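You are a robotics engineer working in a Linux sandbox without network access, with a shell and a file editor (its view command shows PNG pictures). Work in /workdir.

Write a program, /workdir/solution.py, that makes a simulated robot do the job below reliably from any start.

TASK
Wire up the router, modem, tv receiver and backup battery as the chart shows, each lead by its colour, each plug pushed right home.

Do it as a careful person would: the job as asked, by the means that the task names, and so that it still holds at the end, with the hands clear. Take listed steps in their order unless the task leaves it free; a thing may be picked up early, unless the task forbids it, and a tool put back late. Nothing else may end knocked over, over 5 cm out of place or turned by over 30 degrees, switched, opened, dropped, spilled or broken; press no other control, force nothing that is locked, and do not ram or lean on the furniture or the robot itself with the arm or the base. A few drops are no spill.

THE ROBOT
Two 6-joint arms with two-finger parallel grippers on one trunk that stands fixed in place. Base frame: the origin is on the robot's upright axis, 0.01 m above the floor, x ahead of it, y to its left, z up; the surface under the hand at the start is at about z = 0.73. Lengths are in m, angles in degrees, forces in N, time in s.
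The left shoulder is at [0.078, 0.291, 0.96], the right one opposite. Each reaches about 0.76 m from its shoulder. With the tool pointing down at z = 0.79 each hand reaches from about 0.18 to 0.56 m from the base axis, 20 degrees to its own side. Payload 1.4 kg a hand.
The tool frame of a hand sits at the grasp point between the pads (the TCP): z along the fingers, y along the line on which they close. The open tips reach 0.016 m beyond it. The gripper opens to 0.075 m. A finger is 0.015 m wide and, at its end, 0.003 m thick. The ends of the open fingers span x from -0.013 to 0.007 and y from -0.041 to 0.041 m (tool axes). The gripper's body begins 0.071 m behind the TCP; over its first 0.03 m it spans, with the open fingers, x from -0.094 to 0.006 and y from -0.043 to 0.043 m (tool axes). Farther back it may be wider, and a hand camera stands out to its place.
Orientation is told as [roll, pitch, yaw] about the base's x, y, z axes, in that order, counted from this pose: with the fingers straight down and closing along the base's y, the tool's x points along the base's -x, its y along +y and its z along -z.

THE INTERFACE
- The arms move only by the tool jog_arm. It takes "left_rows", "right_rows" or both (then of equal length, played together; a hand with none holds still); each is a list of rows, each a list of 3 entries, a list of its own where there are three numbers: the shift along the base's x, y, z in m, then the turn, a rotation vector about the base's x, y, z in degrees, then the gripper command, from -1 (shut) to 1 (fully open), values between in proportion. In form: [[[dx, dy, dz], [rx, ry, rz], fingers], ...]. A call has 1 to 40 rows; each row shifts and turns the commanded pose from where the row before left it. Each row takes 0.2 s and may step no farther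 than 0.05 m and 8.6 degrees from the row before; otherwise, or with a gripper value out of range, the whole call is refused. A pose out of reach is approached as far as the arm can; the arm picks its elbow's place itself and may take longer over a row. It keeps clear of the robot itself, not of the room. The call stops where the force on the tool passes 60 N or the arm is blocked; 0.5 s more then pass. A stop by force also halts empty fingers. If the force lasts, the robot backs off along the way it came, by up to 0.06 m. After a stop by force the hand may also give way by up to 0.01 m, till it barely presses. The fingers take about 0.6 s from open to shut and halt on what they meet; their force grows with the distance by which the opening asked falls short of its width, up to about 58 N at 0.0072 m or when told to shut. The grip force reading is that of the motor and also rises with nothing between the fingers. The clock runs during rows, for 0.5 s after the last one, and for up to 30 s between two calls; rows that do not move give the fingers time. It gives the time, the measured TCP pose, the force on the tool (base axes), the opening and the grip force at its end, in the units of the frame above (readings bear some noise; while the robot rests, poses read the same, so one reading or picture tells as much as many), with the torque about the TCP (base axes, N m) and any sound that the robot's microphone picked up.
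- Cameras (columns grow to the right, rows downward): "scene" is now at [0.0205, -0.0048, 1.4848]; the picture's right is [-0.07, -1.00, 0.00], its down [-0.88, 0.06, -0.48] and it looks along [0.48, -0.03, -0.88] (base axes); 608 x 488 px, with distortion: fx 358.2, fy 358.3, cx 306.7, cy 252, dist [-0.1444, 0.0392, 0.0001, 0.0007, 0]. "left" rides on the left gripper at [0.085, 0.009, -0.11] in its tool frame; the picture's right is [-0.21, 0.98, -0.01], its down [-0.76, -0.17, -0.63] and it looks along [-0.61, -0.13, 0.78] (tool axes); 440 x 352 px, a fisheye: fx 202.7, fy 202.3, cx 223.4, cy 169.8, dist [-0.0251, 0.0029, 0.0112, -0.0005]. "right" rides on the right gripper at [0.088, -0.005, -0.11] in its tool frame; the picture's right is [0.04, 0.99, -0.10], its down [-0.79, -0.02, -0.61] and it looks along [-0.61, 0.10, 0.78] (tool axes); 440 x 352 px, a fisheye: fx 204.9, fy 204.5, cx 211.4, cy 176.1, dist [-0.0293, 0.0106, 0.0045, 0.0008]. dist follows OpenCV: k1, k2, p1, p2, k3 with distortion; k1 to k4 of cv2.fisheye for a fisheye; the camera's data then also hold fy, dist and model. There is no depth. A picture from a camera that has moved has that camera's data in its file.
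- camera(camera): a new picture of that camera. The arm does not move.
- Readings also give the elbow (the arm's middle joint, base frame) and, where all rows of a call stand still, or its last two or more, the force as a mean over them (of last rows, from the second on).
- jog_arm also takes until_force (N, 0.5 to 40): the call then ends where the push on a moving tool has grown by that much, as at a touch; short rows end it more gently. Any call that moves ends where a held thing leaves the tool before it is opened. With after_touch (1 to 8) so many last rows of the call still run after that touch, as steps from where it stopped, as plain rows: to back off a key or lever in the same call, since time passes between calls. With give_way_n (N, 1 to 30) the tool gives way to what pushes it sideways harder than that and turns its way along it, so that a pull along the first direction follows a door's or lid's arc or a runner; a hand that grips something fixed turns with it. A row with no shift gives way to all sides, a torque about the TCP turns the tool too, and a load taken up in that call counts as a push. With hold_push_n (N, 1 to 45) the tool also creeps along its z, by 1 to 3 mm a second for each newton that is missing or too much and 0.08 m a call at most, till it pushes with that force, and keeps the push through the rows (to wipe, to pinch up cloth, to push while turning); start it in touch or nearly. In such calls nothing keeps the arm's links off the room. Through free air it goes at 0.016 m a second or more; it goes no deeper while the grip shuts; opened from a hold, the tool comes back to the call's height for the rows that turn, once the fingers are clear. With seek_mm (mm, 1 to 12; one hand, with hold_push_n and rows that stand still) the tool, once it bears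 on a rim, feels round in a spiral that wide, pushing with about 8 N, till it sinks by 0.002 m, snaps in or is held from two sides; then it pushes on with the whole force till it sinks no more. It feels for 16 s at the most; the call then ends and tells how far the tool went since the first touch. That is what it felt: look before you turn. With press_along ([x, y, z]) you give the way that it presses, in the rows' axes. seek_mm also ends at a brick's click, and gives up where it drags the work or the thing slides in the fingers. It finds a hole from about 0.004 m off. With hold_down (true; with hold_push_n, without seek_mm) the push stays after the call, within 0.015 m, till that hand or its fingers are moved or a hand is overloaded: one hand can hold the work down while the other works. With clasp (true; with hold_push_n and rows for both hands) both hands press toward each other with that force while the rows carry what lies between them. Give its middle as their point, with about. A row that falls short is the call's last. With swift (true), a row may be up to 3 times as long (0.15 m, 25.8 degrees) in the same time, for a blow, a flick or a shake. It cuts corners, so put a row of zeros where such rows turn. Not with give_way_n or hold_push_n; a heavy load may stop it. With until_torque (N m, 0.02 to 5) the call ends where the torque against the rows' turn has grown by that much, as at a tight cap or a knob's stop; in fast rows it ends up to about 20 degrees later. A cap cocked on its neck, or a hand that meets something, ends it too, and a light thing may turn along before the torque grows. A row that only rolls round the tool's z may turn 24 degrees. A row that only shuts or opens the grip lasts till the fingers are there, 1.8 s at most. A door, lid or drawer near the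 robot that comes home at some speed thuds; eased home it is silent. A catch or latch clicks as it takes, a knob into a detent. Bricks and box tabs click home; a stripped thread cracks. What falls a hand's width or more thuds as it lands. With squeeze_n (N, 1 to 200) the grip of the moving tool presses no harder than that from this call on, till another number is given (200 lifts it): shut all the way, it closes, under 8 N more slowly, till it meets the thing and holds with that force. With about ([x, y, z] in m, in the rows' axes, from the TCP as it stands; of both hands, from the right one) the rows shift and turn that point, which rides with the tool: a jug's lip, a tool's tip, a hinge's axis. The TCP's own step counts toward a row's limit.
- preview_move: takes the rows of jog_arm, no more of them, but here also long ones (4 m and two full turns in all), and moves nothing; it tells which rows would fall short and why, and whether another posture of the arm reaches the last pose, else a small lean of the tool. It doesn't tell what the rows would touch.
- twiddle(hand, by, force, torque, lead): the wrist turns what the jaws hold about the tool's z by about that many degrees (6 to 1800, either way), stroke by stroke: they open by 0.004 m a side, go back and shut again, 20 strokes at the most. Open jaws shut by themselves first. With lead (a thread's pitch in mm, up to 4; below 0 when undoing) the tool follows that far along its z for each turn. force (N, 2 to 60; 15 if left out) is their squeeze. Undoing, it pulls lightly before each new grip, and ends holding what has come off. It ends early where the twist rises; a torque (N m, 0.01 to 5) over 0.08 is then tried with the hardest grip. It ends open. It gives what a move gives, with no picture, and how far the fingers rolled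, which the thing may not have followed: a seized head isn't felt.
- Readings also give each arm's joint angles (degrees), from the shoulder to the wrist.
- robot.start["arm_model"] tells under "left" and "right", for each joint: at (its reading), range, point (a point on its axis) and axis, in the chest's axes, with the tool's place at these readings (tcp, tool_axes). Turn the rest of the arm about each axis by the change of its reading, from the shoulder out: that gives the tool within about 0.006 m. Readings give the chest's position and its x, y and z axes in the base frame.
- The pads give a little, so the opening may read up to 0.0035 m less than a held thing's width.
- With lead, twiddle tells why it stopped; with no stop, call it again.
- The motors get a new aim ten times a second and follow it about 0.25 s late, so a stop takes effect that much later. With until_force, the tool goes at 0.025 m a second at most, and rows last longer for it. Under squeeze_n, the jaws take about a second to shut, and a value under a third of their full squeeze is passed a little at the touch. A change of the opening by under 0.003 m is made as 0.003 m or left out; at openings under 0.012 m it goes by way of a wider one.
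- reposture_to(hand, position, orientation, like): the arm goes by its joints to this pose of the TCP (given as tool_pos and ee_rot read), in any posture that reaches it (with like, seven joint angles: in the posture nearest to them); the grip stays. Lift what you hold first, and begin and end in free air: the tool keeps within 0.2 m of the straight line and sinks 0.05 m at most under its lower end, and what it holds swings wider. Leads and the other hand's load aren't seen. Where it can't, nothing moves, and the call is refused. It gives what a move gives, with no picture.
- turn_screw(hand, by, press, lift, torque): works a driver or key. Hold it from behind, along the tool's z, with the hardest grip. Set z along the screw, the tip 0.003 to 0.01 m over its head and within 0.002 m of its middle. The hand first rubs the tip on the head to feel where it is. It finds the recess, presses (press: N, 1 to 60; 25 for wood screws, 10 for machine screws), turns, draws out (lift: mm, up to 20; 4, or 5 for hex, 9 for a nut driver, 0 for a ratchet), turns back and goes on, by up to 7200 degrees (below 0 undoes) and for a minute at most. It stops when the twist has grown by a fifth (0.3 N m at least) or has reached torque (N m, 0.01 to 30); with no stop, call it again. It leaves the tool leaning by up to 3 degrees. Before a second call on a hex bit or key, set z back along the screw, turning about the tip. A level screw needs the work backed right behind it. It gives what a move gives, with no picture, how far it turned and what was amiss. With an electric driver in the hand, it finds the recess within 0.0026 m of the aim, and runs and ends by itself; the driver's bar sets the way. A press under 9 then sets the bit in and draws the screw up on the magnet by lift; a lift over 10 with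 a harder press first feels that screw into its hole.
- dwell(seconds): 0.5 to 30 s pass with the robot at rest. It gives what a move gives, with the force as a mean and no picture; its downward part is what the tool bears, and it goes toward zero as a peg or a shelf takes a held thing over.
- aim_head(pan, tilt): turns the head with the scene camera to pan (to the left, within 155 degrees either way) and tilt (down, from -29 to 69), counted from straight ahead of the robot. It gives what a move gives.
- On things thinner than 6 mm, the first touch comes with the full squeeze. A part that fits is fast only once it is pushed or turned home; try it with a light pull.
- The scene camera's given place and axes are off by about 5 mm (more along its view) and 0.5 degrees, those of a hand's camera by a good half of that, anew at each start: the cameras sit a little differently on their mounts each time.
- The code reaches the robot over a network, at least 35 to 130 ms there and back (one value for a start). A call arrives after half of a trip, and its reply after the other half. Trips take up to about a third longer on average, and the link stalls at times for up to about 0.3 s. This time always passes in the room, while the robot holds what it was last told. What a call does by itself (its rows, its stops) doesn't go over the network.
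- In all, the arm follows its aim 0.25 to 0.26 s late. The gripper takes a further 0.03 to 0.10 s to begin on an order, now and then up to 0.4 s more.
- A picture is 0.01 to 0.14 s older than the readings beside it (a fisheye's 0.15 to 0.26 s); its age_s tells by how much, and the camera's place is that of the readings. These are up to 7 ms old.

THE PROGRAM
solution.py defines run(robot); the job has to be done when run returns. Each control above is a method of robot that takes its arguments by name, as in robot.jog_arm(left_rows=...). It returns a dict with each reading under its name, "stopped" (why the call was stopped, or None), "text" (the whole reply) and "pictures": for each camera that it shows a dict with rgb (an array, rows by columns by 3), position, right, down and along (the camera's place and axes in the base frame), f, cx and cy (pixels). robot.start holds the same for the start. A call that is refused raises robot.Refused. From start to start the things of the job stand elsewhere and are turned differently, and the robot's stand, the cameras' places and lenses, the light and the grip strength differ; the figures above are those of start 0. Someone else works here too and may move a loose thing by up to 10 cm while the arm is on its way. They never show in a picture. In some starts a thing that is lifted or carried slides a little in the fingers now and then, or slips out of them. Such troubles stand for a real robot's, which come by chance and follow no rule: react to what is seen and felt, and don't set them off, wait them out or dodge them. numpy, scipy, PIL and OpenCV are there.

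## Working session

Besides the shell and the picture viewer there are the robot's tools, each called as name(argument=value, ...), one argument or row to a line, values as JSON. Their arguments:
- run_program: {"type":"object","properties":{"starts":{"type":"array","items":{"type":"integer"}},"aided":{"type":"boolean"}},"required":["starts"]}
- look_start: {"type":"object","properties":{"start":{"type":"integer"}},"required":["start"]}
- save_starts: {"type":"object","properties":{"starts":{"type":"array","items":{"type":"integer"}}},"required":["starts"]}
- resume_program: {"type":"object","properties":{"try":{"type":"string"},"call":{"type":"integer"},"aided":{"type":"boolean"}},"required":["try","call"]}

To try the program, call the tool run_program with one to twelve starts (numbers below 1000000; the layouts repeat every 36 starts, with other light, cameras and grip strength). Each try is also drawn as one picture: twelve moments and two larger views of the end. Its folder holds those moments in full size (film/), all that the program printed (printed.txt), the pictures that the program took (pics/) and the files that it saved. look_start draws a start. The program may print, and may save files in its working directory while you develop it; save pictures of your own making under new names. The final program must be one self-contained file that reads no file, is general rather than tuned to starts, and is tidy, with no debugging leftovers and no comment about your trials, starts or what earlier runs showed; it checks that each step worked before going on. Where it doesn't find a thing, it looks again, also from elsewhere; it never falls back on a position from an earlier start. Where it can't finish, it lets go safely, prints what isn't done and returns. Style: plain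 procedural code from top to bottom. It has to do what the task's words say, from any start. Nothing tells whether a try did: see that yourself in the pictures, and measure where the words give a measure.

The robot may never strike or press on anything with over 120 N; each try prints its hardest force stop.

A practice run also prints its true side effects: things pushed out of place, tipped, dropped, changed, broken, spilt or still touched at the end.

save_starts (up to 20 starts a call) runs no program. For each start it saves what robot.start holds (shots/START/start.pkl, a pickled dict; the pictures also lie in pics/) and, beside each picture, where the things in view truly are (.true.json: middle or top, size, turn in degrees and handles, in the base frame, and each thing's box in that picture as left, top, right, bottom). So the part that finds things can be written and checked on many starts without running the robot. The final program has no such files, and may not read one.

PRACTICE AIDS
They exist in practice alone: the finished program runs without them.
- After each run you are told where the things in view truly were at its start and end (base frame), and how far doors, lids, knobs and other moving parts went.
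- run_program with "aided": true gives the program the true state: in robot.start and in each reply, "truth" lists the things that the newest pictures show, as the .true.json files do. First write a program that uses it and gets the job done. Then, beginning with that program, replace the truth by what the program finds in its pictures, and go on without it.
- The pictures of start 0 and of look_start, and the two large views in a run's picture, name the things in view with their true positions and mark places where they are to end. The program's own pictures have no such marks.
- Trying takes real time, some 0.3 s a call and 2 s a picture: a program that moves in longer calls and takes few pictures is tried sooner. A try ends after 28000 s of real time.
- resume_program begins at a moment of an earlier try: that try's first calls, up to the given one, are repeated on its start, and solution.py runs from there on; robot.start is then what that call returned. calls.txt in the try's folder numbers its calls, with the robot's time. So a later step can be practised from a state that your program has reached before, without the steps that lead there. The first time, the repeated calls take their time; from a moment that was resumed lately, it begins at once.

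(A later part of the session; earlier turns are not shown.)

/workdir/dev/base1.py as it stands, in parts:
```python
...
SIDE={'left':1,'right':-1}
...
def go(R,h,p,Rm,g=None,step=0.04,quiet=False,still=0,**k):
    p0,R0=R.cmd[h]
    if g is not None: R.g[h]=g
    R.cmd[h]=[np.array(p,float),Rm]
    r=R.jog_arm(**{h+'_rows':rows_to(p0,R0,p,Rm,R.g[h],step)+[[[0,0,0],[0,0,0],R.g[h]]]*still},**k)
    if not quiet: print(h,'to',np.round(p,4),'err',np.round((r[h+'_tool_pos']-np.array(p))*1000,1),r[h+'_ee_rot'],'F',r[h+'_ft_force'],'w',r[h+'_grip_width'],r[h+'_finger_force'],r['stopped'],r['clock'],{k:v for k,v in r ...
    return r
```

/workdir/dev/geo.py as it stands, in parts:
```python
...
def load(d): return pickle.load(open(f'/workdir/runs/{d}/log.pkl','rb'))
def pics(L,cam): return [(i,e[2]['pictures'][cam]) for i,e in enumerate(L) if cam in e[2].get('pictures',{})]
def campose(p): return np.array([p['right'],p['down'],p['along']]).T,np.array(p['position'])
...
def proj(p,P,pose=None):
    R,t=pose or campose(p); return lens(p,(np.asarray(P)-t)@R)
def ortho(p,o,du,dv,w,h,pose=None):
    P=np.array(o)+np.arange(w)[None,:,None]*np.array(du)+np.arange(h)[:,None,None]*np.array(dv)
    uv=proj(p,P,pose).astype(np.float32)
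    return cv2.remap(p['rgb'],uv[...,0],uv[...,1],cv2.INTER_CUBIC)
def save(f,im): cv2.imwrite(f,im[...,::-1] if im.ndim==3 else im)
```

View /tmp/m.png

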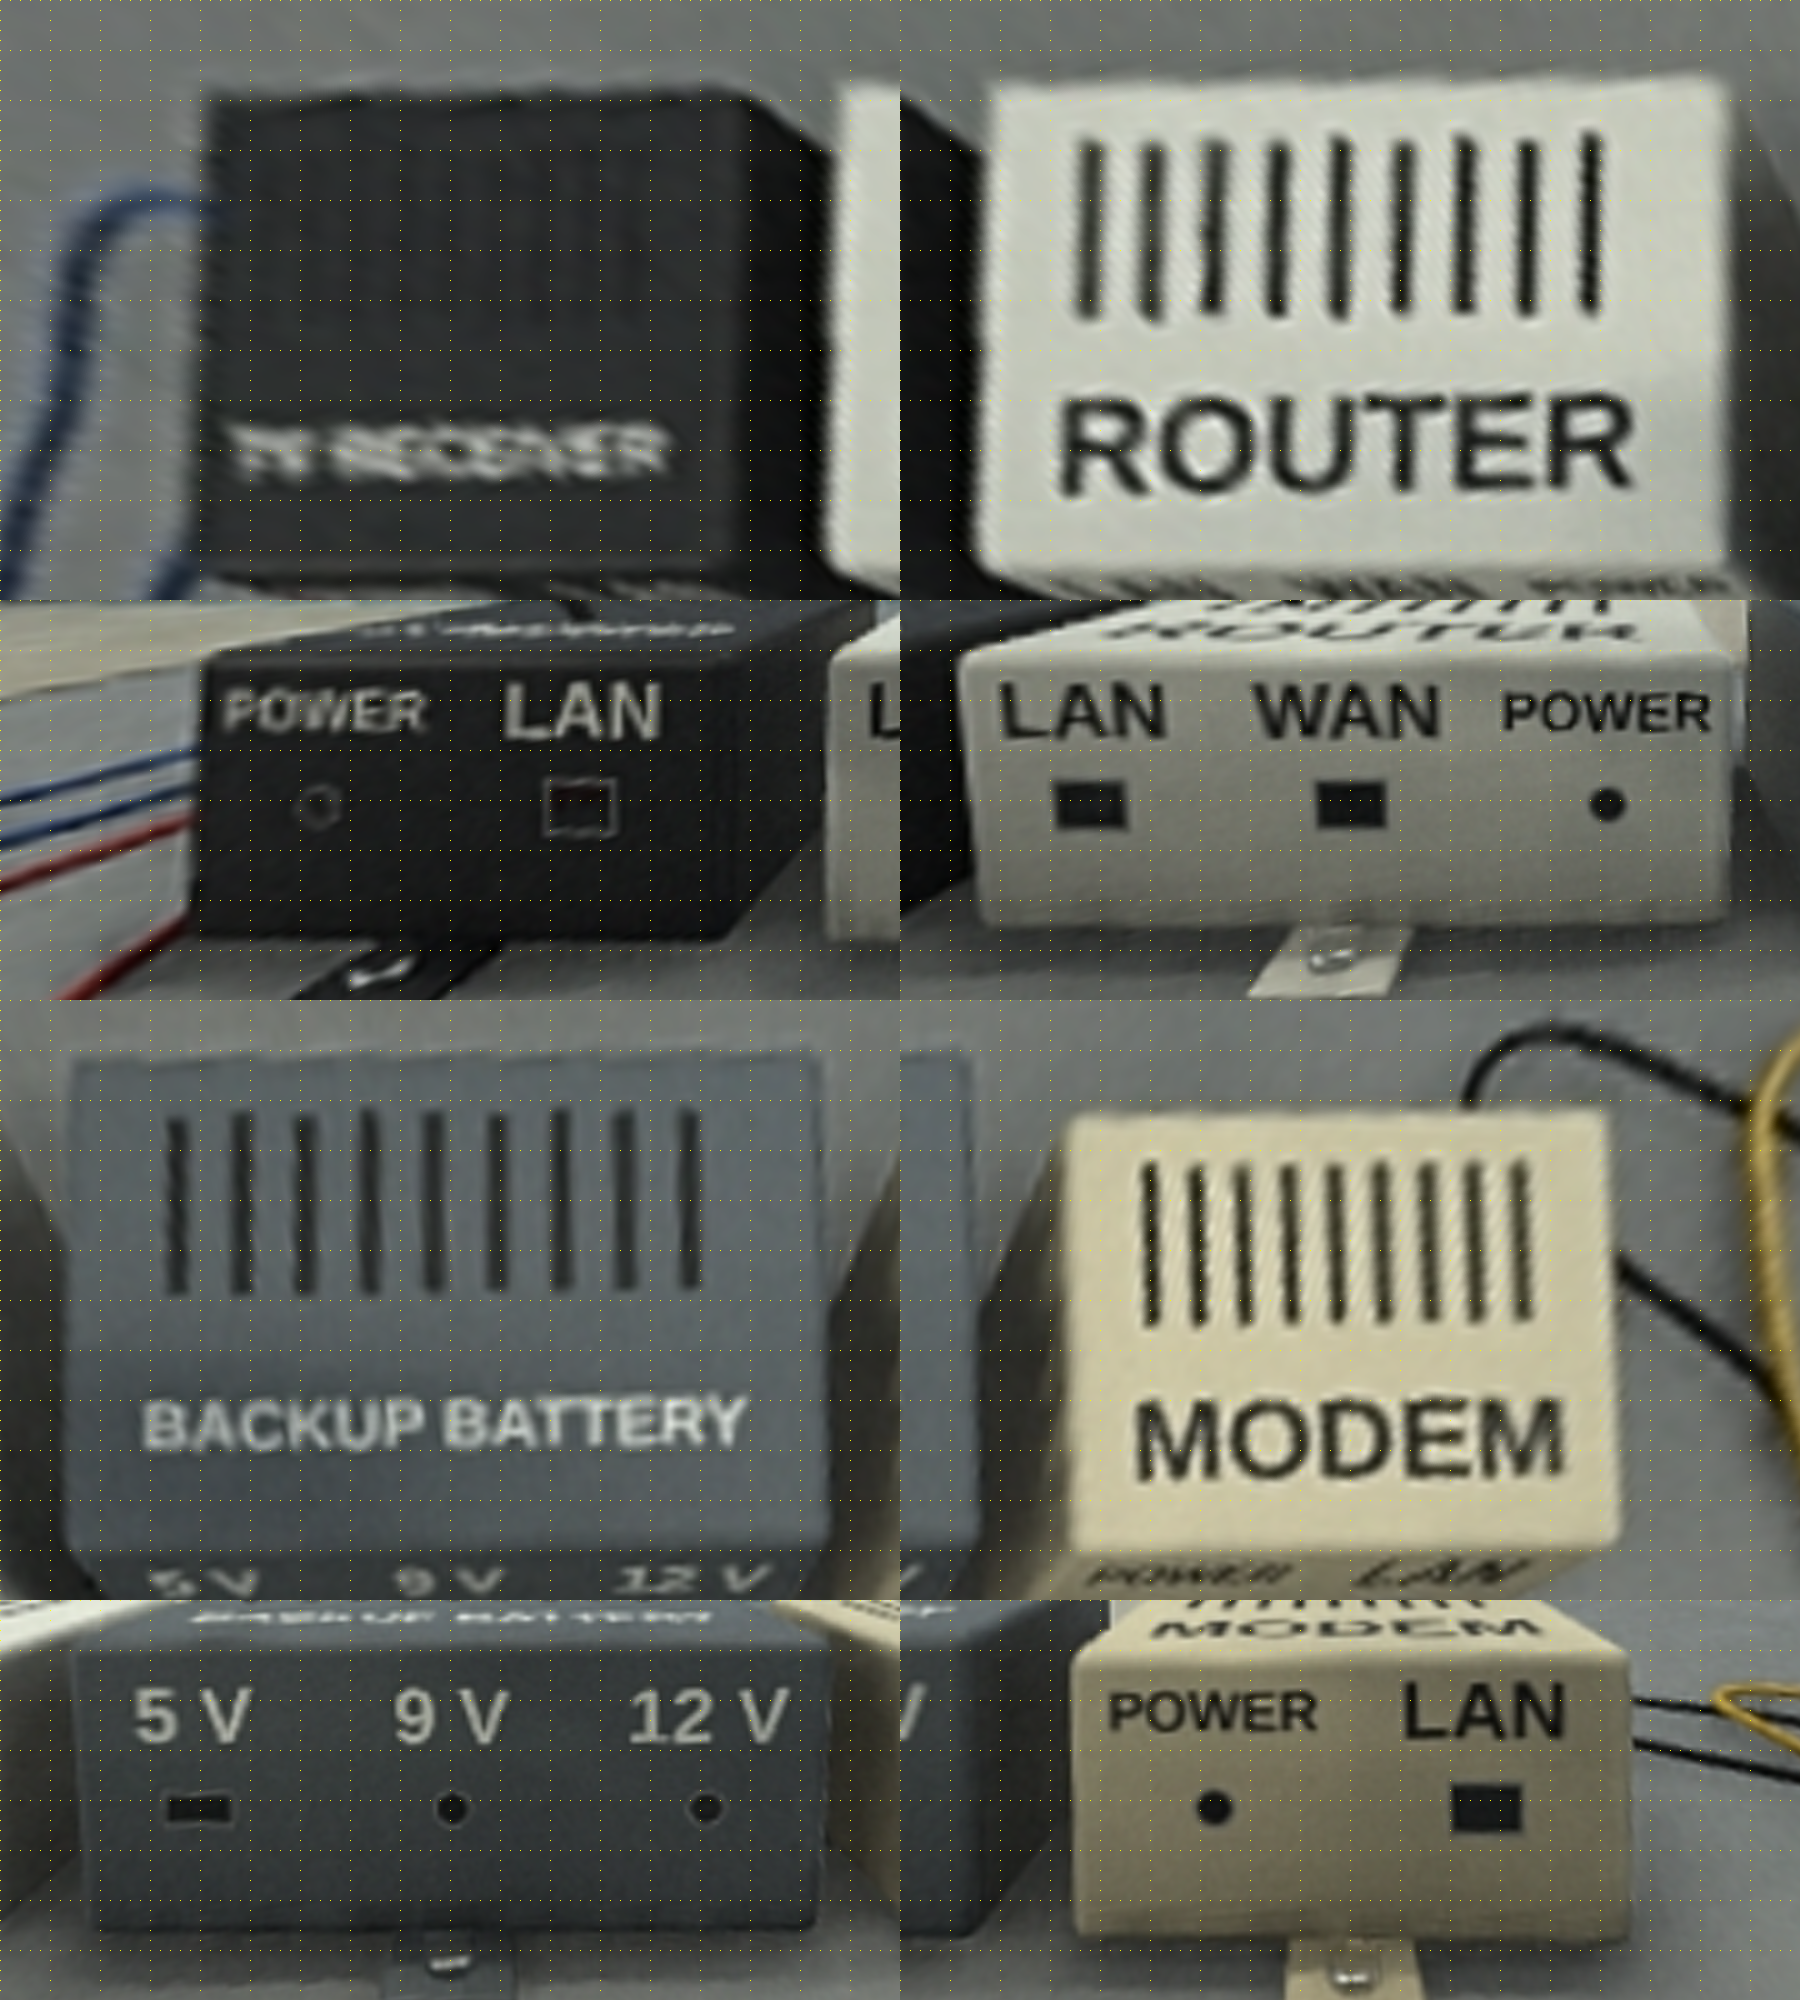

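```bash
cd /workdir/dev; cat > marks0.py <<'E'
from geo import *
from PIL import Image,ImageDraw,ImageFont
from scipy.optimize import least_squares
# box: centre y, width, depth, height, grey
BOX=[[235,110,100,58,35],[85,150,100,58,190],[-85,150,100,62,70],[-235,110,90,58,160]]
# box, face, kind, u(left+), v, w, h
MK=[]
names=['POWER','LAN','LAN','WAN','POWER','5 V','9 V','12 V','POWER','LAN']
kinds=['round','net','net','net','round','flat','round','round','round','net']
bx=[0,0,1,1,1,2,2,2,3,3];uu=[26,-26,52,0,-52,52,0,-52,26,-26]
LS={'POWER':(41.2,8),'LAN':(32.4,10.8),'WAN':(37.2,10.8),'5 V':(23,10.8),'9 V':(23,10.8),'12 V':(32,10.8),'round':(7,7),'net':(13.6,9.6),'flat':(13.4,5.6)}
for b,u,n,k in zip(bx,uu,names,kinds):
    MK.append([b,'front',k,u,28.,*LS[k]]);MK.append([b,'front',n,u,47.,*LS[n]])
for b,n,w,h in [(0,'TV RECEIVER',89,10.5),(1,'ROUTER',114.6,18.5),(2,'BACKUP BATTERY',120,10),(3,'MODEM',86,15.5)]: MK.append([b,'top',n,0,23.,w,h])
for b,v,w,h in [(1,67,105,36),(2,67,105,36),(3,61,78,32)]: MK.append([b,'top','vents',0,v,w,h])
PPM=4;PAD=4
def drawing(m):
    b,face,kind,u,v,w,h=m;W,H=int(round(w*PPM)),int(round(h*PPM));p=PAD*PPM*(2 if face=='top' else 1)
    base=BOX[b][4];im=np.full((H+2*p,W+2*p),base,np.float32)
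    y,x=np.mgrid[:H+2*p,:W+2*p];x=(x-(W+2*p-1)/2)*w/W;y=(y-(H+2*p-1)/2)*h/H
    if kind in('round','net','flat'):
        d=np.hypot(x,y)-w/2 if kind=='round' else np.maximum(abs(x)-w/2,abs(y)-h/2)
        im[d<0.5]=130;im[d<0]=25
    elif kind=='vents':
        s=w/26;pitch=(w-s)/8
        im[(abs(y)<h/2)&(abs(x)<w/2)&(abs(x-np.round(x/pitch)*pitch)<s/2)]=25
    else:
        c=Image.new('L',(1300,200));ImageDraw.Draw(c).text((20,20),kind,font=ImageFont.load_default(120),fill=255,stroke_width=3)
        a=cv2.resize(np.array(c.crop(c.getbbox()),np.float32)/255,(W,H),interpolation=cv2.INTER_AREA)
        im[p:-p,p:-p]+=a*((200 if base<100 else 25)-base)
    return cv2.GaussianBlur(im,(0,0),0.3*PPM),W/w*1000,H/h*1000
def frame(m,s=1,xc=0.05):
    b,face,kind,u,v,w,h=m;y=(BOX[b][0]+u*s)/1000;x0=xc*(1-s)
    if face=='front': return np.array([x0,y,v*s/1000]),np.array([0,0,-1.]),np.array([-1.,0,0])
    return np.array([x0+v*s/1000,y,BOX[b][3]*s/1000]),np.array([-1.,0,0]),np.array([0,0,1.])
_r={}
def rays(p):
    key=(p['f'],p['cx'],p['cy'])
    if key not in _r:
        H,W=p['rgb'].shape[:2];g=np.stack(np.meshgrid(np.arange(W),np.arange(H)),-1).astype(float)
        _r[key]=unlens(p,g).astype(np.float32)
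    return _r[key]
def unlens(p,uv):
    uv=np.asarray(uv,float);n=(uv-[p['cx'],p['cy']])/[p['f'],p['fy']];k=p['dist']
    if p['model']=='fisheye':
        r=np.linalg.norm(n,axis=-1,keepdims=True)+1e-12;t=r
        for _ in range(12): t=r/(1+t*t*(k[0]+t*t*(k[1]+t*t*(k[2]+t*t*k[3]))))
        return np.concatenate([n/r*np.sin(t),np.cos(t)],-1)
    x=cv2.undistortPointsIter(n.reshape(-1,1,2),np.eye(3),np.array(k),None,None,(3,30,1e-9)).reshape(n.shape)
    x=np.concatenate([x,np.ones_like(x[...,:1])],-1);return x/np.linalg.norm(x,axis=-1,keepdims=True)
RIGHT=np.array([0,-1.,0])
def match(p,grey,pose,m,D,s,reach,free=None,blur=0.7):
    c,down,n=frame(m,s);im,ku,kv=D;R,t=pose;ku/=s;kv/=s
    v=t-c;dist=np.linalg.norm(v)
    if v@n/dist<0.2 or -v@R[:,2]/dist<0.45: return
    hw,hh=im.shape[1]/ku/2,im.shape[0]/kv/2
    q=proj(p,[c+a*hw*RIGHT+b*hh*down for a in(-1,0,1) for b in(-1,0,1)],pose)
    H,W=grey.shape;x0,y0=np.maximum(np.floor(q.min(0)).astype(int),0);x1,y1=np.minimum(np.ceil(q.max(0)).astype(int)+1,[W,H])
    if x1-x0<4 or y1-y0<4: return
    d=rays(p)[y0:y1,x0:x1]@R.T;X=v+d*(-(v@n)/(d@n))[...,None]
    a,b=X@RIGHT,X@down;inside=(abs(a)<hw)&(abs(b)<hh)
    size=(3*(x1-x0),3*(y1-y0))
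    T=cv2.remap(im,cv2.resize((a*ku+(im.shape[1]-1)/2).astype(np.float32),size),cv2.resize((b*kv+(im.shape[0]-1)/2).astype(np.float32),size),cv2.INTER_LINEAR,borderMode=cv2.BORDER_REPLICATE)
    T=cv2.GaussianBlur(cv2.resize(T,(x1-x0,y1-y0),interpolation=cv2.INTER_AREA),(0,0),blur)
    mask=inside&free[y0:y1,x0:x1] if free is not None else inside
    if mask.sum()<max(25,0.5*inside.sum()): return
    G=cv2.copyMakeBorder(grey,reach,reach,reach,reach,cv2.BORDER_REPLICATE)[y0:y1+2*reach,x0:x1+2*reach]
    S=np.nan_to_num(cv2.matchTemplate(G,T,cv2.TM_CCOEFF_NORMED,mask=mask.astype(np.uint8)),posinf=0,neginf=0)
    j,i=np.unravel_index(S[1:-1,1:-1].argmax(),(2*reach-1,)*2);i+=1;j+=1
    g=np.array([S[j,i+1]-S[j,i-1],S[j+1,i]-S[j-1,i]])/2;xy=(S[j+1,i+1]+S[j-1,i-1]-S[j+1,i-1]-S[j-1,i+1])/4
    Hs=np.array([[S[j,i+1]+S[j,i-1]-2*S[j,i],xy],[xy,S[j+1,i]+S[j-1,i]-2*S[j,i]]])
    if np.linalg.det(Hs)<=1e-9: return
    o=np.clip(-np.linalg.solve(Hs,g),-1,1)
    return q[4]+[i-reach,j-reach]+o,S[j,i]
def grey(p): return p['rgb'].astype(np.float32)@np.float32([.3,.59,.11])
def bump(pose,x): return Rot.from_rotvec(x[:3]).as_matrix()@pose[0],pose[1]+x[3:6]
def localize(p,pose,s,DR,reaches=(35,8,3,2),free=None,prior=0.03):
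    g=grey(p);p0=pose
    for reach in reaches:
        o=[(k,*r) for k,m in enumerate(MK) if (r:=match(p,g,pose,m,DR[k],s,reach,free)) and r[1]>(0.5 if reach>3 else 0.65)]
        if len(o)<4: return None
        X=np.array([frame(MK[k],s)[0] for k,_,_ in o]);U=np.array([u for _,u,_ in o])
        if reach>10:
            a=X-pose[1];a/=np.linalg.norm(a,axis=1,keepdims=True);b=unlens(p,U)@pose[0].T;best=None
            for i in range(len(o)):
                for j in range(i):
                    r=Rot.align_vectors(a[[i,j]],b[[i,j]])[0]
                    if r.magnitude()>0.2: continue
                    e=np.linalg.norm(r.apply(b)-a,axis=1);sc=np.exp(-(e/0.025)**2).sum()
                    if best is None or sc>best[0]: best=sc,r,e<0.04
            if best is None: return None
            pose=best[1].as_matrix()@pose[0],pose[1];X=X[best[2]];U=U[best[2]]
        r=least_squares(lambda x:np.r_[(proj(p,X,bump(pose,x))-U).ravel(),(pose[1]+x[3:]-p0[1])/prior*0.3],np.zeros(6),loss='cauchy',f_scale=min(2,0.2*reach),x_scale=0.01)
        pose=bump(pose,r.x)
    e=np.linalg.norm(proj(p,X,pose)-U,axis=1)
    return pose,[(k,u,c,ee) for (k,u,c),ee in zip(o,e)]
E
cat > m2.py <<'E'
from marks0 import *
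import marks0,time
L=load('006_start0');P=[p for i,p in pics(L,'right')][1:]
Rr=Rot.from_euler('z',-2.5,degrees=True).as_matrix();tr=np.array([0.485,-0.005,0.73])
DR=[drawing(m) for m in MK];S={}
for i,p in enumerate(P):
    R,t=campose(p);t0=time.time();r=localize(p,(Rr.T@R,Rr.T@(t-tr)),1,DR)
    if r and sum(o[3]<2 for o in r[1])>=6: S[i]=r;print(i,len(r[1]),np.median([o[3] for o in r[1]]),np.median([o[2] for o in r[1]]),time.time()-t0)
for it in range(3):
    obs=[(i,k,u) for i in S for k,u,c,e in S[i][1] if e<3 and c>0.7];ids=list(S)
    def setm(x):
        for k,m in enumerate(MK): m[3],m[4]=x[2*k:2*k+2]
        for b in range(4): BOX[b][3]=x[2*len(MK)+b]
    n0=2*len(MK)+4;x0=np.r_[np.ravel([m[3:5] for m in MK]),[b[3] for b in BOX],np.zeros(6*len(ids))]
    sock=[[k for k,m in enumerate(MK) if m[0]==b and m[2] in kinds] for b in range(4)]
    def res(x):
        setm(x);X=np.array([frame(m)[0] for m in MK]);out=[]
        for n,i in enumerate(ids):
            o=[(k,u) for j,k,u in obs if j==i]
            out.append((proj(P[i],X[[k for k,u in o]],bump(S[i][0],x[n0+6*n:]*0.001))-[u for k,u in o]).ravel())
        return np.r_[np.concatenate(out),[30*np.mean([MK[k][3] for k in sock[b]]) for b in(1,2)],[30*(MK[k][4]-28) for k in (4,18)],(x-x0)[:n0]*0.003]
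    r=least_squares(res,x0,loss='soft_l1',f_scale=0.3);setm(r.x);print(np.median(abs(r.fun)))
    for n,i in enumerate(ids): S[i]=localize(P[i],bump(S[i][0],r.x[n0+6*n:]*0.001),1,DR,(3,2,2))
    G={i:grey(P[i]) for i in S}
    for name in sorted(set((m[2],m[0] if m[2]=='vents' else 0) for m in MK)):
        ks=[k for k,m in enumerate(MK) if (m[2],m[0] if m[2]=='vents' else 0)==name]
        for col in(5,6):
            sc=[];vs=MK[ks[0]][col]+np.array([-.6,-.3,0,.3,.6])*(2 if MK[ks[0]][1]=='top' else 1)
            for v in vs:
                for k in ks: MK[k][col]=v;DR[k]=drawing(MK[k])
                sc.append(np.mean([(match(P[i],G[i],S[i][0],MK[k],DR[k],1,2) or (0,.6))[1] for i in S for k,u,c,e in S[i][1] if k in ks and e<1.5]))
            c=np.polyfit(vs,sc,2);v=np.clip(-c[1]/2/c[0],vs[0],vs[-1]) if c[0]<0 else vs[np.argmax(sc)]
            for k in ks: MK[k][col]=v;DR[k]=drawing(MK[k])
for k,m in enumerate(MK):
    o=[(c,e) for i in S for kk,u,c,e in S[i][1] if kk==k]
    print(m[:3],np.round(m[3:],2),len(o),np.median(o,0))
print(BOX)
pickle.dump((MK,BOX,S),open('/tmp/mk.pkl','wb'))
E
python3 m2.py
```

```text
0 23 0.3634840262823795 0.898383 0.1821455955505371
1 17 0.2197615804068674 0.90317 0.10466527938842773
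2 9 0.33176626916185775 0.8313651 0.0999441146850586
3 18 0.2522542900868783 0.89518034 0.12086868286132812
4 12 1.1933732925151204 0.8887008 0.11027145385742188
5 16 0.5317746554320848 0.8690872 0.10480785369873047
6 11 0.9479737209544878 0.8514389 0.11702108383178711
7 10 0.23973065911725233 0.8707887 0.07905936241149902
8 8 0.6976686147607445 0.75392836 0.0887136459350586
9 16 0.7744332868573579 0.8864627 0.12877655029296875
10 20 0.21877822411580497 0.8842379 0.15159249305725098
11 21 0.3327550265420116 0.9199213 0.14763927459716797
12 24 0.5631497701414979 0.8904943 0.16980981826782227
13 15 0.242455810218063 0.91587037 0.13812947273254395
14 13 0.9734800349736116 0.88867855 0.12781429290771484
15 14 0.18379376258216812 0.8995701 0.06905364990234375
19 8 0.23659910820570565 0.90897226 0.05645251274108887
0.043127927303793
0.03196256283845145
0.030788385018546194
[0, 'front', 'round'] [26.18 28.02  6.3   5.83] 7 [0.8536 0.0508]
[0, 'front', 'POWER'] [25.96 46.81 39.81  7.97] 10 [0.9231 0.0925]
[0, 'front', 'net'] [-26.38  28.06  13.04   9.32] 4 [0.8052 0.0575]
[0, 'front', 'LAN'] [-26.41  46.78  30.6   10.71] 11 [0.9075 0.0785]
[1, 'front', 'net'] [50.6  28.   13.04  9.32] 12 [0.982  0.0425]
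[1, 'front', 'LAN'] [50.61 46.9  30.6  10.71] 13 [0.9071 0.0789]
[1, 'front', 'net'] [ 0.04 28.   13.04  9.32] 14 [0.986 0.043]
[1, 'front', 'WAN'] [ 0.83 46.96 35.96 10.98] 14 [0.9277 0.0466]
[1, 'front', 'round'] [-50.64  28.03   6.3    5.83] 14 [0.9811 0.0696]
[1, 'front', 'POWER'] [-50.41  46.89  39.81   7.97] 14 [0.9057 0.0738]
[2, 'front', 'flat'] [50.48 28.04 13.3   5.42] 13 [0.9334 0.047 ]
[2, 'front', '5 V'] [50.73 47.1  23.55 11.08] 13 [0.9429 0.0795]
[2, 'front', 'round'] [-0.   28.06  6.3   5.83] 13 [0.9226 0.087 ]
[2, 'front', '9 V'] [-0.01 47.02 23.14 11.05] 13 [0.9296 0.0651]
[2, 'front', 'round'] [-50.47  28.07   6.3    5.83] 13 [0.8961 0.0708]
[2, 'front', '12 V'] [-50.69  47.12  31.75  10.93] 12 [0.9106 0.0676]
[3, 'front', 'round'] [26.66 28.04  6.3   5.83] 9 [0.9849 0.0592]
[3, 'front', 'POWER'] [26.8  46.88 39.81  7.97] 9 [0.9105 0.0395]
[3, 'front', 'net'] [-25.74  28.    13.04   9.32] 10 [0.9772 0.0667]
[3, 'front', 'LAN'] [-25.83  46.8   30.6   10.71] 8 [0.9124 0.0506]
[0, 'top', 'TV RECEIVER'] [ 0.38 24.46 86.6   9.47] 4 [0.9425 0.0601]
[1, 'top', 'ROUTER'] [ -0.19  24.44 113.42  20.19] 5 [0.8996 0.1328]
[2, 'top', 'BACKUP BATTERY'] [ -0.96  23.96 117.08   9.65] 4 [0.8815 0.1222]
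[3, 'top', 'MODEM'] [ 0.78 21.85 84.44 16.38] 6 [0.921  0.0952]
[1, 'top', 'vents'] [  2.28  68.5  104.75  37.  ] 4 [0.9525 0.1959]
[2, 'top', 'vents'] [  2.12  68.88 104.9   37.06] 3 [0.9763 0.1263]
[3, 'top', 'vents'] [ 1.91 62.1  76.85 33.11] 4 [0.9767 0.1232]
[[235, 110, 100, np.float64(58.55942288819433), 35], [85, 150, 100, np.float64(58.77421982287177), 190], [-85, 150, 100, np.float64(62.94462236383892), 70], [-235, 110, 90, np.float64(58.758628609971844), 160]]
```

```bash
cd /workdir/dev; cat > kin.py <<'E'
import numpy as np
from scipy.spatial.transform import Rotation as Rot
DOWN=np.diag([-1.,1,-1]);SIDE={'left':1,'right':-1}
def Rx(a): c,s=np.cos(a),np.sin(a);return np.array([[1,0,0],[0,c,-s],[0,s,c]])
def Ry(a): c,s=np.cos(a),np.sin(a);return np.array([[c,0,s],[0,1,0],[-s,0,c]])
def Rz(a): c,s=np.cos(a),np.sin(a);return np.array([[c,-s,0],[s,c,0],[0,0,1]])
def joints(r,h):
    j=r[h+'_joint angles'];s=SIDE[h]
    return np.radians([-s*j[0],j[1],j[3]-90,j[4]-90,s*(j[5]-90),s*j[6]])
LINK=np.array([[0.02,0,0],[0,0,0.264],[0.245,0,0.06],[0,0,-0.074],[0,0,0],[-0.044,0,-0.1663]])
def fk(h,q,jac=False):
    p=np.array([0.06,0.3*SIDE[h],0.96]);R=np.eye(3);P=[];A=[]
    for f,ax,l,a in zip((Rz,Ry,Ry,Ry,Rx,Rz),(2,1,1,1,0,2),LINK,q):
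        P.append(p);A.append(R[:,ax]);R=R@f(a);p=p+R@l
    if jac: return R@DOWN,p,np.vstack([np.cross(A,p-np.array(P)).T,np.array(A).T]),np.array(P)
    return R@DOWN,p
def ik(h,R,p):
    R=R@DOWN;w=p-R@LINK[5]-[0.06,0.3*SIDE[h],0.96];a=np.arctan2(w[1],w[0]);M=Rz(-a)@R
    pitch,b,c=Rot.from_matrix(M).as_euler('YXZ')
    v=Rz(-a)@w-LINK[0]-Ry(pitch)@LINK[3];d=np.hypot(v[0],v[2]);l1,l2=0.264,np.hypot(.245,.06)
    e=np.arccos(np.clip((d*d-l1*l1-l2*l2)/(2*l1*l2),-1,1));q2=np.arctan2(v[0],v[2])-np.arctan2(l2*np.sin(e),l1+l2*np.cos(e))
    q3=e-np.arctan2(.245,.06)
    return np.array([a,q2,q3,pitch-q2-q3,b,c])
def rpy(r,p,y): return Rot.from_euler('xyz',[r,p,y],degrees=True).as_matrix()@DOWN
def grav(h,q):
    R,p,J,P=fk(h,q,True);C=[(P[1]+P[2])/2,(P[2]+P[3])/2,(P[3]+P[4])/2,P[4]+R[:,2]*0.07];m=[1.4,1.0,0.8,0.9];first=[1,2,3,5]
    return np.array([sum(np.cross(c-P[i],[0,0,-9.81*mm])@J[3:,i] for c,mm,f in zip(C,m,first) if f>=i) for i in range(6)])
E
cat > m3.py <<'E'
from marks0 import *
from kin import *
L=load('006_start0');PP=pics(L,'right')[1:];_,_,S=pickle.load(open('/tmp/mk.pkl','rb'))
h='right';D=[]
for i in S:
    n,p=PP[i];r=L[n-1][2];q=ik(h,rpy(*r[h+'_ee_rot']),np.array(r[h+'_tool_pos']));c=L[n-1][3][h];qc=ik(h,c[1],c[0])
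    R,t,J,_=fk(h,q,True);Rc,tc=campose(p);tau=-J.T@np.r_[r[h+'_ft_force'],r[h+'_ft_torque']]
    D.append((q,R.T@Rc,R.T@(tc-t),S[i][0],qc-q,grav(h,q),p,S[i][1]))
    print(np.degrees(qc-q).round(2),tau.round(2),(R.T@(tc-t)*1000).round(1))
MK[:],BOX[:],_=pickle.load(open('/tmp/mk.pkl','rb'))
def pred(x,d):
    q,Rm,tm,ps,lag,g=d[:6]
    R,t=fk(h,q+x[4:10]+x[16:22]*g+x[22:28]*np.tanh(lag/0.004));Rc=R@Rot.from_rotvec(x[10:13]).as_matrix()@Rm;tc=t+R@(tm+x[13:16]);Rr=Rz(x[3])
    return Rr.T@Rc,Rr.T@(tc-x[:3])*(1+x[28])
def err(x):
    return np.array([np.r_[(a[1]-d[3][1])*1000,np.degrees(Rot.from_matrix(a[0]@d[3][0].T).as_rotvec())] for d in D for a in [pred(x,d)]])
x0=np.r_[0.485,-0.005,0.73,-0.04,np.zeros(25)]
for name,sig in [('none',[1e-6]*25),('off',[.04]*6+[.006]*3+[.003]*3+[1e-6]*12+[.02]),('sag',[.04]*6+[.006]*3+[.003]*3+[.005]*3+[.02]*3+[1e-6]*6+[.02]),('lash',[.04]*6+[.006]*3+[.003]*3+[.005]*3+[.02]*3+[1e-2]*6+[.02])]:
    sig=np.r_[.05,.05,.003,.05,sig]
    r=least_squares(lambda z:np.r_[(err(x0+z*sig)*[2,2,2,6,6,6]).ravel(),z],np.zeros(29),loss='soft_l1');x=x0+r.x*sig
    print(name,err(x).std(0),x[:4],'\n off',np.degrees(x[4:13]).round(2),x[13:16]*1000,'\n sag',np.degrees(x[16:22]).round(2),'lash',np.degrees(x[22:28]).round(2),x[28])
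print(err(x).round(1))
E
python3 m3.py
```

```text
[ 0.17  0.7   0.55 -0.73 -0.02  0.  ] [0.07 1.25 2.08 0.94 0.11 0.03] [  87.7   -4.9 -110. ]
[ 0.43  0.31  0.9  -0.83 -0.88 -0.36] [ 0.63  1.22  1.2   0.52  0.22 -0.1 ] [  86.8   -4.6 -110.2]
[-0.07  0.52 -0.07 -0.88  0.17  0.28] [-0.34 -0.49 -1.59 -0.7  -0.04  0.04] [  86.9   -4.8 -110.3]
[ 0.17  0.36 -0.22  0.59 -0.64 -0.64] [ 0.87 -0.32 -2.12 -1.13  0.43 -0.27] [  87.1   -4.7 -110.4]
[-0.41  0.43 -0.27 -0.73 -0.1   0.44] [ 0.17  0.04 -1.95 -0.97  0.36 -0.06] [  86.8   -5.  -110.7]
[ 0.07  1.31 -1.67  1.02 -0.79 -0.42] [ 1.47 -0.38 -2.86 -1.82  0.75 -0.4 ] [  87.    -4.8 -110.2]
[-0.38  1.05 -1.76  0.33 -0.52  0.27] [ 0.45  0.29 -1.38 -0.96  0.44 -0.2 ] [  86.7   -5.1 -110.7]
[ 0.04  1.47 -2.07  1.21  0.72 -0.12] [-0.02  0.03 -1.15 -0.95  0.27 -0.18] [  87.3   -4.8 -110.3]
[-0.    0.25  0.79 -0.19 -0.67  0.24] [ 1.97 -1.25 -3.19 -2.65  1.16 -0.52] [  87.    -5.1 -110.5]
[-0.02 -0.72 -0.54  0.73  0.88 -0.15] [-0.08  0.72  3.24  2.68 -0.03  0.23] [  87.3   -5.4 -110.4]
[-0.68 -1.02  0.7  -0.83 -0.47 -0.13] [-0.55  0.56  3.1   2.19 -0.3   0.25] [  86.9   -4.9 -110.4]
[-0.43 -0.45 -1.67  1.3   0.57  0.7 ] [ 0.04 -0.26  1.38  1.55  0.05  0.24] [  86.8   -4.8 -110.3]
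[-0.4   1.04 -0.25 -0.12 -0.76  0.28] [-0.11  0.51  0.48  0.24 -0.13  0.11] [  86.5   -5.7 -110. ]
[-0.39 -0.74  0.04 -0.17  0.53  0.47] [ 0.16 -0.17  1.13  0.79  0.17 -0.  ] [  87.3   -5.2 -110.1]
[ 0.25  0.69 -0.4   0.44 -0.72 -0.22] [ 0.95 -0.85 -2.42 -1.6   0.28 -0.32] [  87.    -4.7 -110.3]
[-0.48  0.29  0.26  0.08  0.72  0.42] [-0.29  1.11  0.84  0.2  -0.06  0.05] [  86.7   -4.5 -110.1]
[-0.05  1.44 -1.31  0.27 -0.55  0.59] [ 1.28 -0.94 -3.27 -2.23  0.56 -0.3 ] [  86.8   -4.4 -110.5]
none [7.4884 3.4586 2.6392 1.2371 0.6306 0.409 ] [ 0.4828 -0.0171  0.7373 -0.0753] 
 off [ 0.  0.  0.  0. -0.  0.  0.  0. -0.] [ 0. -0. -0.] 
 sag [ 0.  0.  0.  0. -0.  0.] lash [-0.  0. -0. -0.  0.  0.] -2.8359275021708877e-09
off [1.9544 0.9329 1.7644 0.5023 0.2588 0.1696] [ 0.4755 -0.0198  0.7282 -0.0393] 
 off [ 0.1   0.83 -0.22  1.65  0.03  3.1  -0.14 -1.29 -0.04] [ 3.2203 -0.0356  3.212 ] 
 sag [0. 0. 0. 0. 0. 0.] lash [-0. -0. -0. -0. -0. -0.] -0.009584850090273824
sag [1.763  1.0488 1.7836 0.429  0.2193 0.1628] [ 0.4731 -0.0215  0.733  -0.04  ] 
 off [ 0.12 -1.02 -0.26  1.93 -0.14  3.02 -0.27 -1.32 -0.04] [2.3192 0.004  2.9642] 
 sag [0.   0.09 0.11 0.25 0.16 0.  ] lash [-0. -0.  0. -0. -0. -0.] -0.004273250852147497
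lash [0.9596 0.999  1.5504 0.3755 0.2658 0.1681] [ 0.4726 -0.0222  0.7355 -0.0392] 
 off [ 0.09 -1.83  0.14  2.49 -0.06  3.06 -0.2  -1.39 -0.01] [ 3.8694 -0.9267  3.0327] 
 sag [-0.    0.14 -0.05  0.51 -0.24 -0.  ] lash [-0.27 -0.18 -0.1  -0.11 -0.23 -0.12] -0.0033585386373877458
[[-1.  -1.2 -1.   0.  -0.7 -0.3]
 [ 0.4  0.1  0.6 -0.2  0.1 -0.1]
 [-0.7 -0.4 -1.7 -0.3 -0.1 -0.3]
 [ 0.2  0.6  0.6 -0.   0.2 -0.1]
 [ 0.1  0.4 -0.3 -0.2  0.5 -0.2]
 [ 0.2 -0.2  1.5  0.   0.3  0.1]
 [ 0.6  0.1 -0.7  0.1  0.2  0. ]
 [-0.2 -0.4  0.4  0.2  0.  -0. ]
 [ 0.2  0.1 -1.7  0.2 -0.  -0.1]
 [-1.3 -3.2 -0.4 -0.  -0.2  0.3]
 [ 0.5  0.   3.9  0.3  0.2  0.2]
 [ 1.7 -1.1  2.1  0.1  0.   0.1]
 [ 1.9 -0.3 -0.8 -0.3  0.   0.1]
 [-0.4  0.5 -2.3  0.9  0.2  0.1]
 [-0.6  1.1 -0.2 -0.7 -0.4 -0.2]
 [ 0.1  0.2  1.6 -0.4  0.1  0.2]
 [-2.2  1.4  1.5  0.7 -0.   0. ]]
```

```bash
cd /workdir/dev; cat > f1.py <<'E'
from geo import *
from kin import *
out=[];M=[]
for s in range(36):
    d=pickle.load(open(f'../shots/{s}/start.pkl','rb'))
    for h in SIDE:
        p=d['pictures'][h];R=rpy(*d[h+'_ee_rot']);t=np.array(d[h+'_tool_pos']);Rc,tc=campose(p);ps=(R.T@Rc,R.T@(tc-t));M.append(np.r_[ps[1]*1000,ps[0][:,2],ps[0][0,0],p['f']])
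        if s<4:
            im=ortho(p,[0.006,0.08,-0.08],[0,-.0004,0],[0,0,.0004],400,270,ps)
            im=(255*(im/255.)**0.6).astype(np.uint8)
            for k in range(0,270,25): im[k,::5]=(255,255,0)
            for k in range(0,400,25): im[::5,k]=(255,255,0)
            out.append(im)
M=np.array(M);print(M.mean(0),M.std(0),M.min(0),M.max(0),sep='\n')
save('/tmp/m.png',np.vstack([np.hstack(out[i:i+4]) for i in range(0,8,4)]))
E
python3 f1.py
```

```text
[  81.8959    0.1084 -108.5131   -0.6074    0.0026    0.7896    0.0008  203.9139]
[3.4139 8.4377 2.0925 0.0409 0.0699 0.0315 0.1151 8.2962]
[  75.5603  -13.6415 -111.9105   -0.6709   -0.1276    0.7395   -0.212   185.7   ]
[  89.3065   13.7323 -104.9797   -0.5377    0.1266    0.8403    0.2081  223.6   ]
```

View /tmp/m.png

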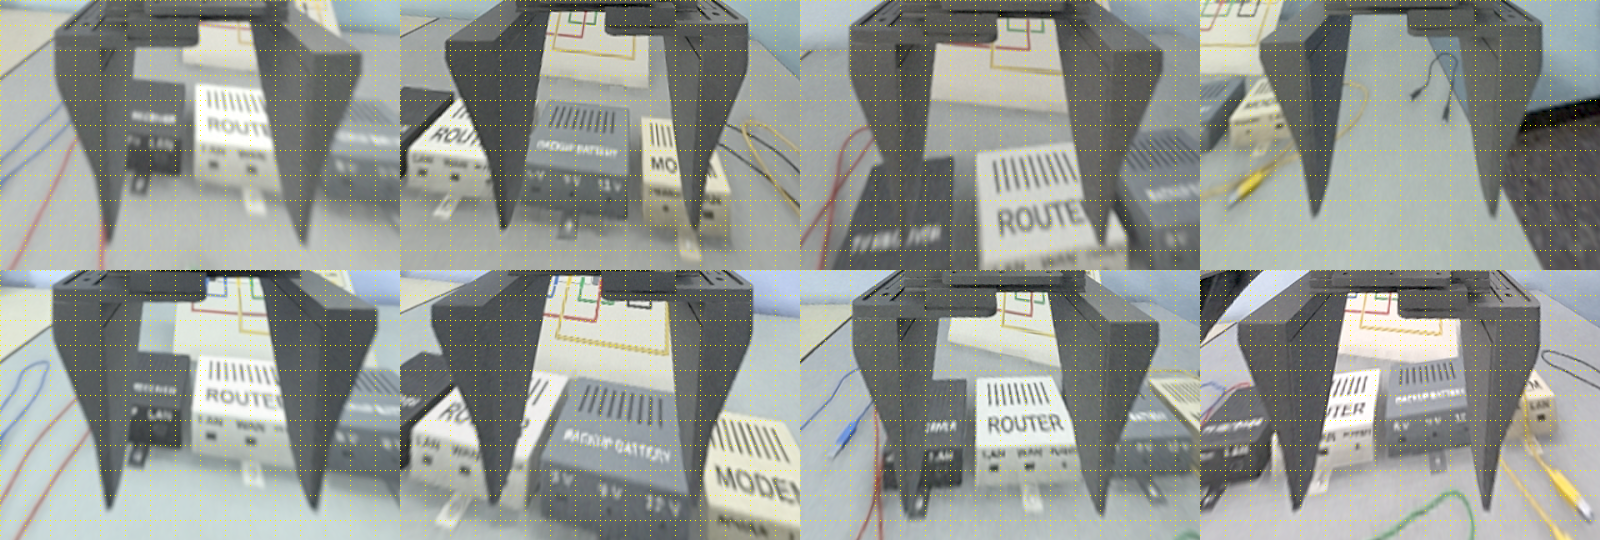

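```bash
cd /workdir/dev; cat > f2.py <<'E'
from marks0 import *
from kin import *
from scipy.ndimage import map_coordinates
from scipy.sparse import lil_matrix
D=[]
for s in range(36):
    d=pickle.load(open(f'../shots/{s}/start.pkl','rb'))
    for h in SIDE:
        p=d['pictures'][h];R=rpy(*d[h+'_ee_rot']);t=np.array(d[h+'_tool_pos']);Rc,tc=campose(p)
        D.append([p,(R.T@Rc,R.T@(tc-t)),d[h+'_grip_width'],cv2.GaussianBlur(grey(p),(0,0),0.7),np.zeros(6)])
ZO=np.array([13,0,-15,-30,-45.]);ZI=np.array([13,0,-15,-30.])
g=np.r_[2+(16-ZO)*0.35,-3-(16-ZI)*0.93,16]
def outline(g,w):
    P=[];T=[]
    for s in(1,-1):
        z=np.linspace(13,-45,20);P.append(np.c_[6+0*z,s*(w*500+np.interp(-z,-ZO,g[:5])),z]);T+=[[0,s,.35]]*20
        z=np.linspace(13,-30,20);P.append(np.c_[np.interp(-z,-ZI,g[5:9]),s*w*500+0*z,z]);T+=[[0,-s,.1]]*20
        P.append([[6,s*(w*500+1),g[9]]]*3);T+=[[0,0,1]]*3
    return np.vstack(P)/1000,np.array(T)
def normals(p,ps,P,T):
    u=proj(p,P,ps);n=proj(p,P+T*1e-4,ps)-u;return u,n/np.linalg.norm(n,axis=1,keepdims=True)
def samp(G,q): return map_coordinates(G,[q[...,1],q[...,0]],order=1,mode='nearest')
def edges(G,u,n,k):
    a=np.arange(-k,k+.01,.25);q=u[:,None]+a[:,None]*n[:,None];d=samp(G,q+n[:,None])-samp(G,q-n[:,None]);i=d.argmax(1)
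    return u+a[i][:,None]*n,(d.max(1)>12)&(i>0)&(i<len(a)-1)
sig=np.r_[[.008]*3,[.003]*3]
for d in D:
    p,ps,w,G,x=d;u,n=normals(p,ps,*outline(g,w));sh=np.mgrid[-14:15,-14:15].reshape(2,-1).T;q=u+sh[:,None]
    sc=np.clip(samp(G,q+1.5*n)-samp(G,q-1.5*n),-20,40).sum(1);d.append(edges(G,u+sh[sc.argmax()],n,4)+(n,))
def r1(d,g,x):
    e,ok,n=d[5];return np.r_[((proj(d[0],outline(g,d[2])[0],bump(d[1],x*sig))-e)*n).sum(1)*ok/0.4,x*0.999]
for it in range(3):
    N=92;sp=lil_matrix((N*72,10+6*72));sp[:,:10]=1
    for i in range(72): sp[N*i:N*i+N,10+6*i:16+6*i]=1
    def rob(r): r[:-6]=np.sign(r[:-6])*np.sqrt(np.log1p(r[:-6]**2));return r
    r=least_squares(lambda x:np.concatenate([rob(r1(d,x[:10],x[10+6*i:16+6*i])) for i,d in enumerate(D)]),np.r_[g,np.concatenate([d[4] for d in D])],jac_sparsity=sp,max_nfev=30)
    g=r.x[:10];X=r.x[10:].reshape(-1,6)
    for d,x in zip(D,X):
        d[4]=x;u,n=normals(d[0],bump(d[1],x*sig),*outline(g,d[2]));d[5]=edges(d[3],u,n,2)+(n,)
    k=sig*np.r_[[57.3]*3,[1000]*3];print(g,np.median(abs(r.fun))*.4,X.mean(0)*k,X.std(0)*k,sep='\n')
E
time python3 f2.py
```

```text
[  3.4293   5.3925   9.4423  15.1163  20.613  -12.1027 -21.4201 -29.8223 -40.1008  15.2796]
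0.18080652804057343
[-0.1296  0.0408 -0.0858 -2.4013  0.2555  2.8457]
[0.2916 0.423  0.4202 1.5621 1.8781 2.5302]
[  2.7794   4.74     8.5092  14.6613  20.7079  -7.4637 -19.6441 -30.1115 -39.6129  15.1237]
0.10533325314527425
[-0.117   0.0002 -0.0526 -2.4693  0.336   1.7685]
[0.2509 0.2913 0.3241 1.8887 1.8333 4.3557]
[  2.508    4.5491   8.0723  14.5336  20.6899 -11.073  -20.4318 -30.0653 -39.5282  15.2816]
0.136122552580592
[-0.0966  0.0088 -0.0131 -2.2708  0.4322  1.4615]
[0.2494 0.2964 0.2727 2.3465 1.7603 4.8508]
real	0m13.282s
user	0m13.217s
sys	0m0.164s
```

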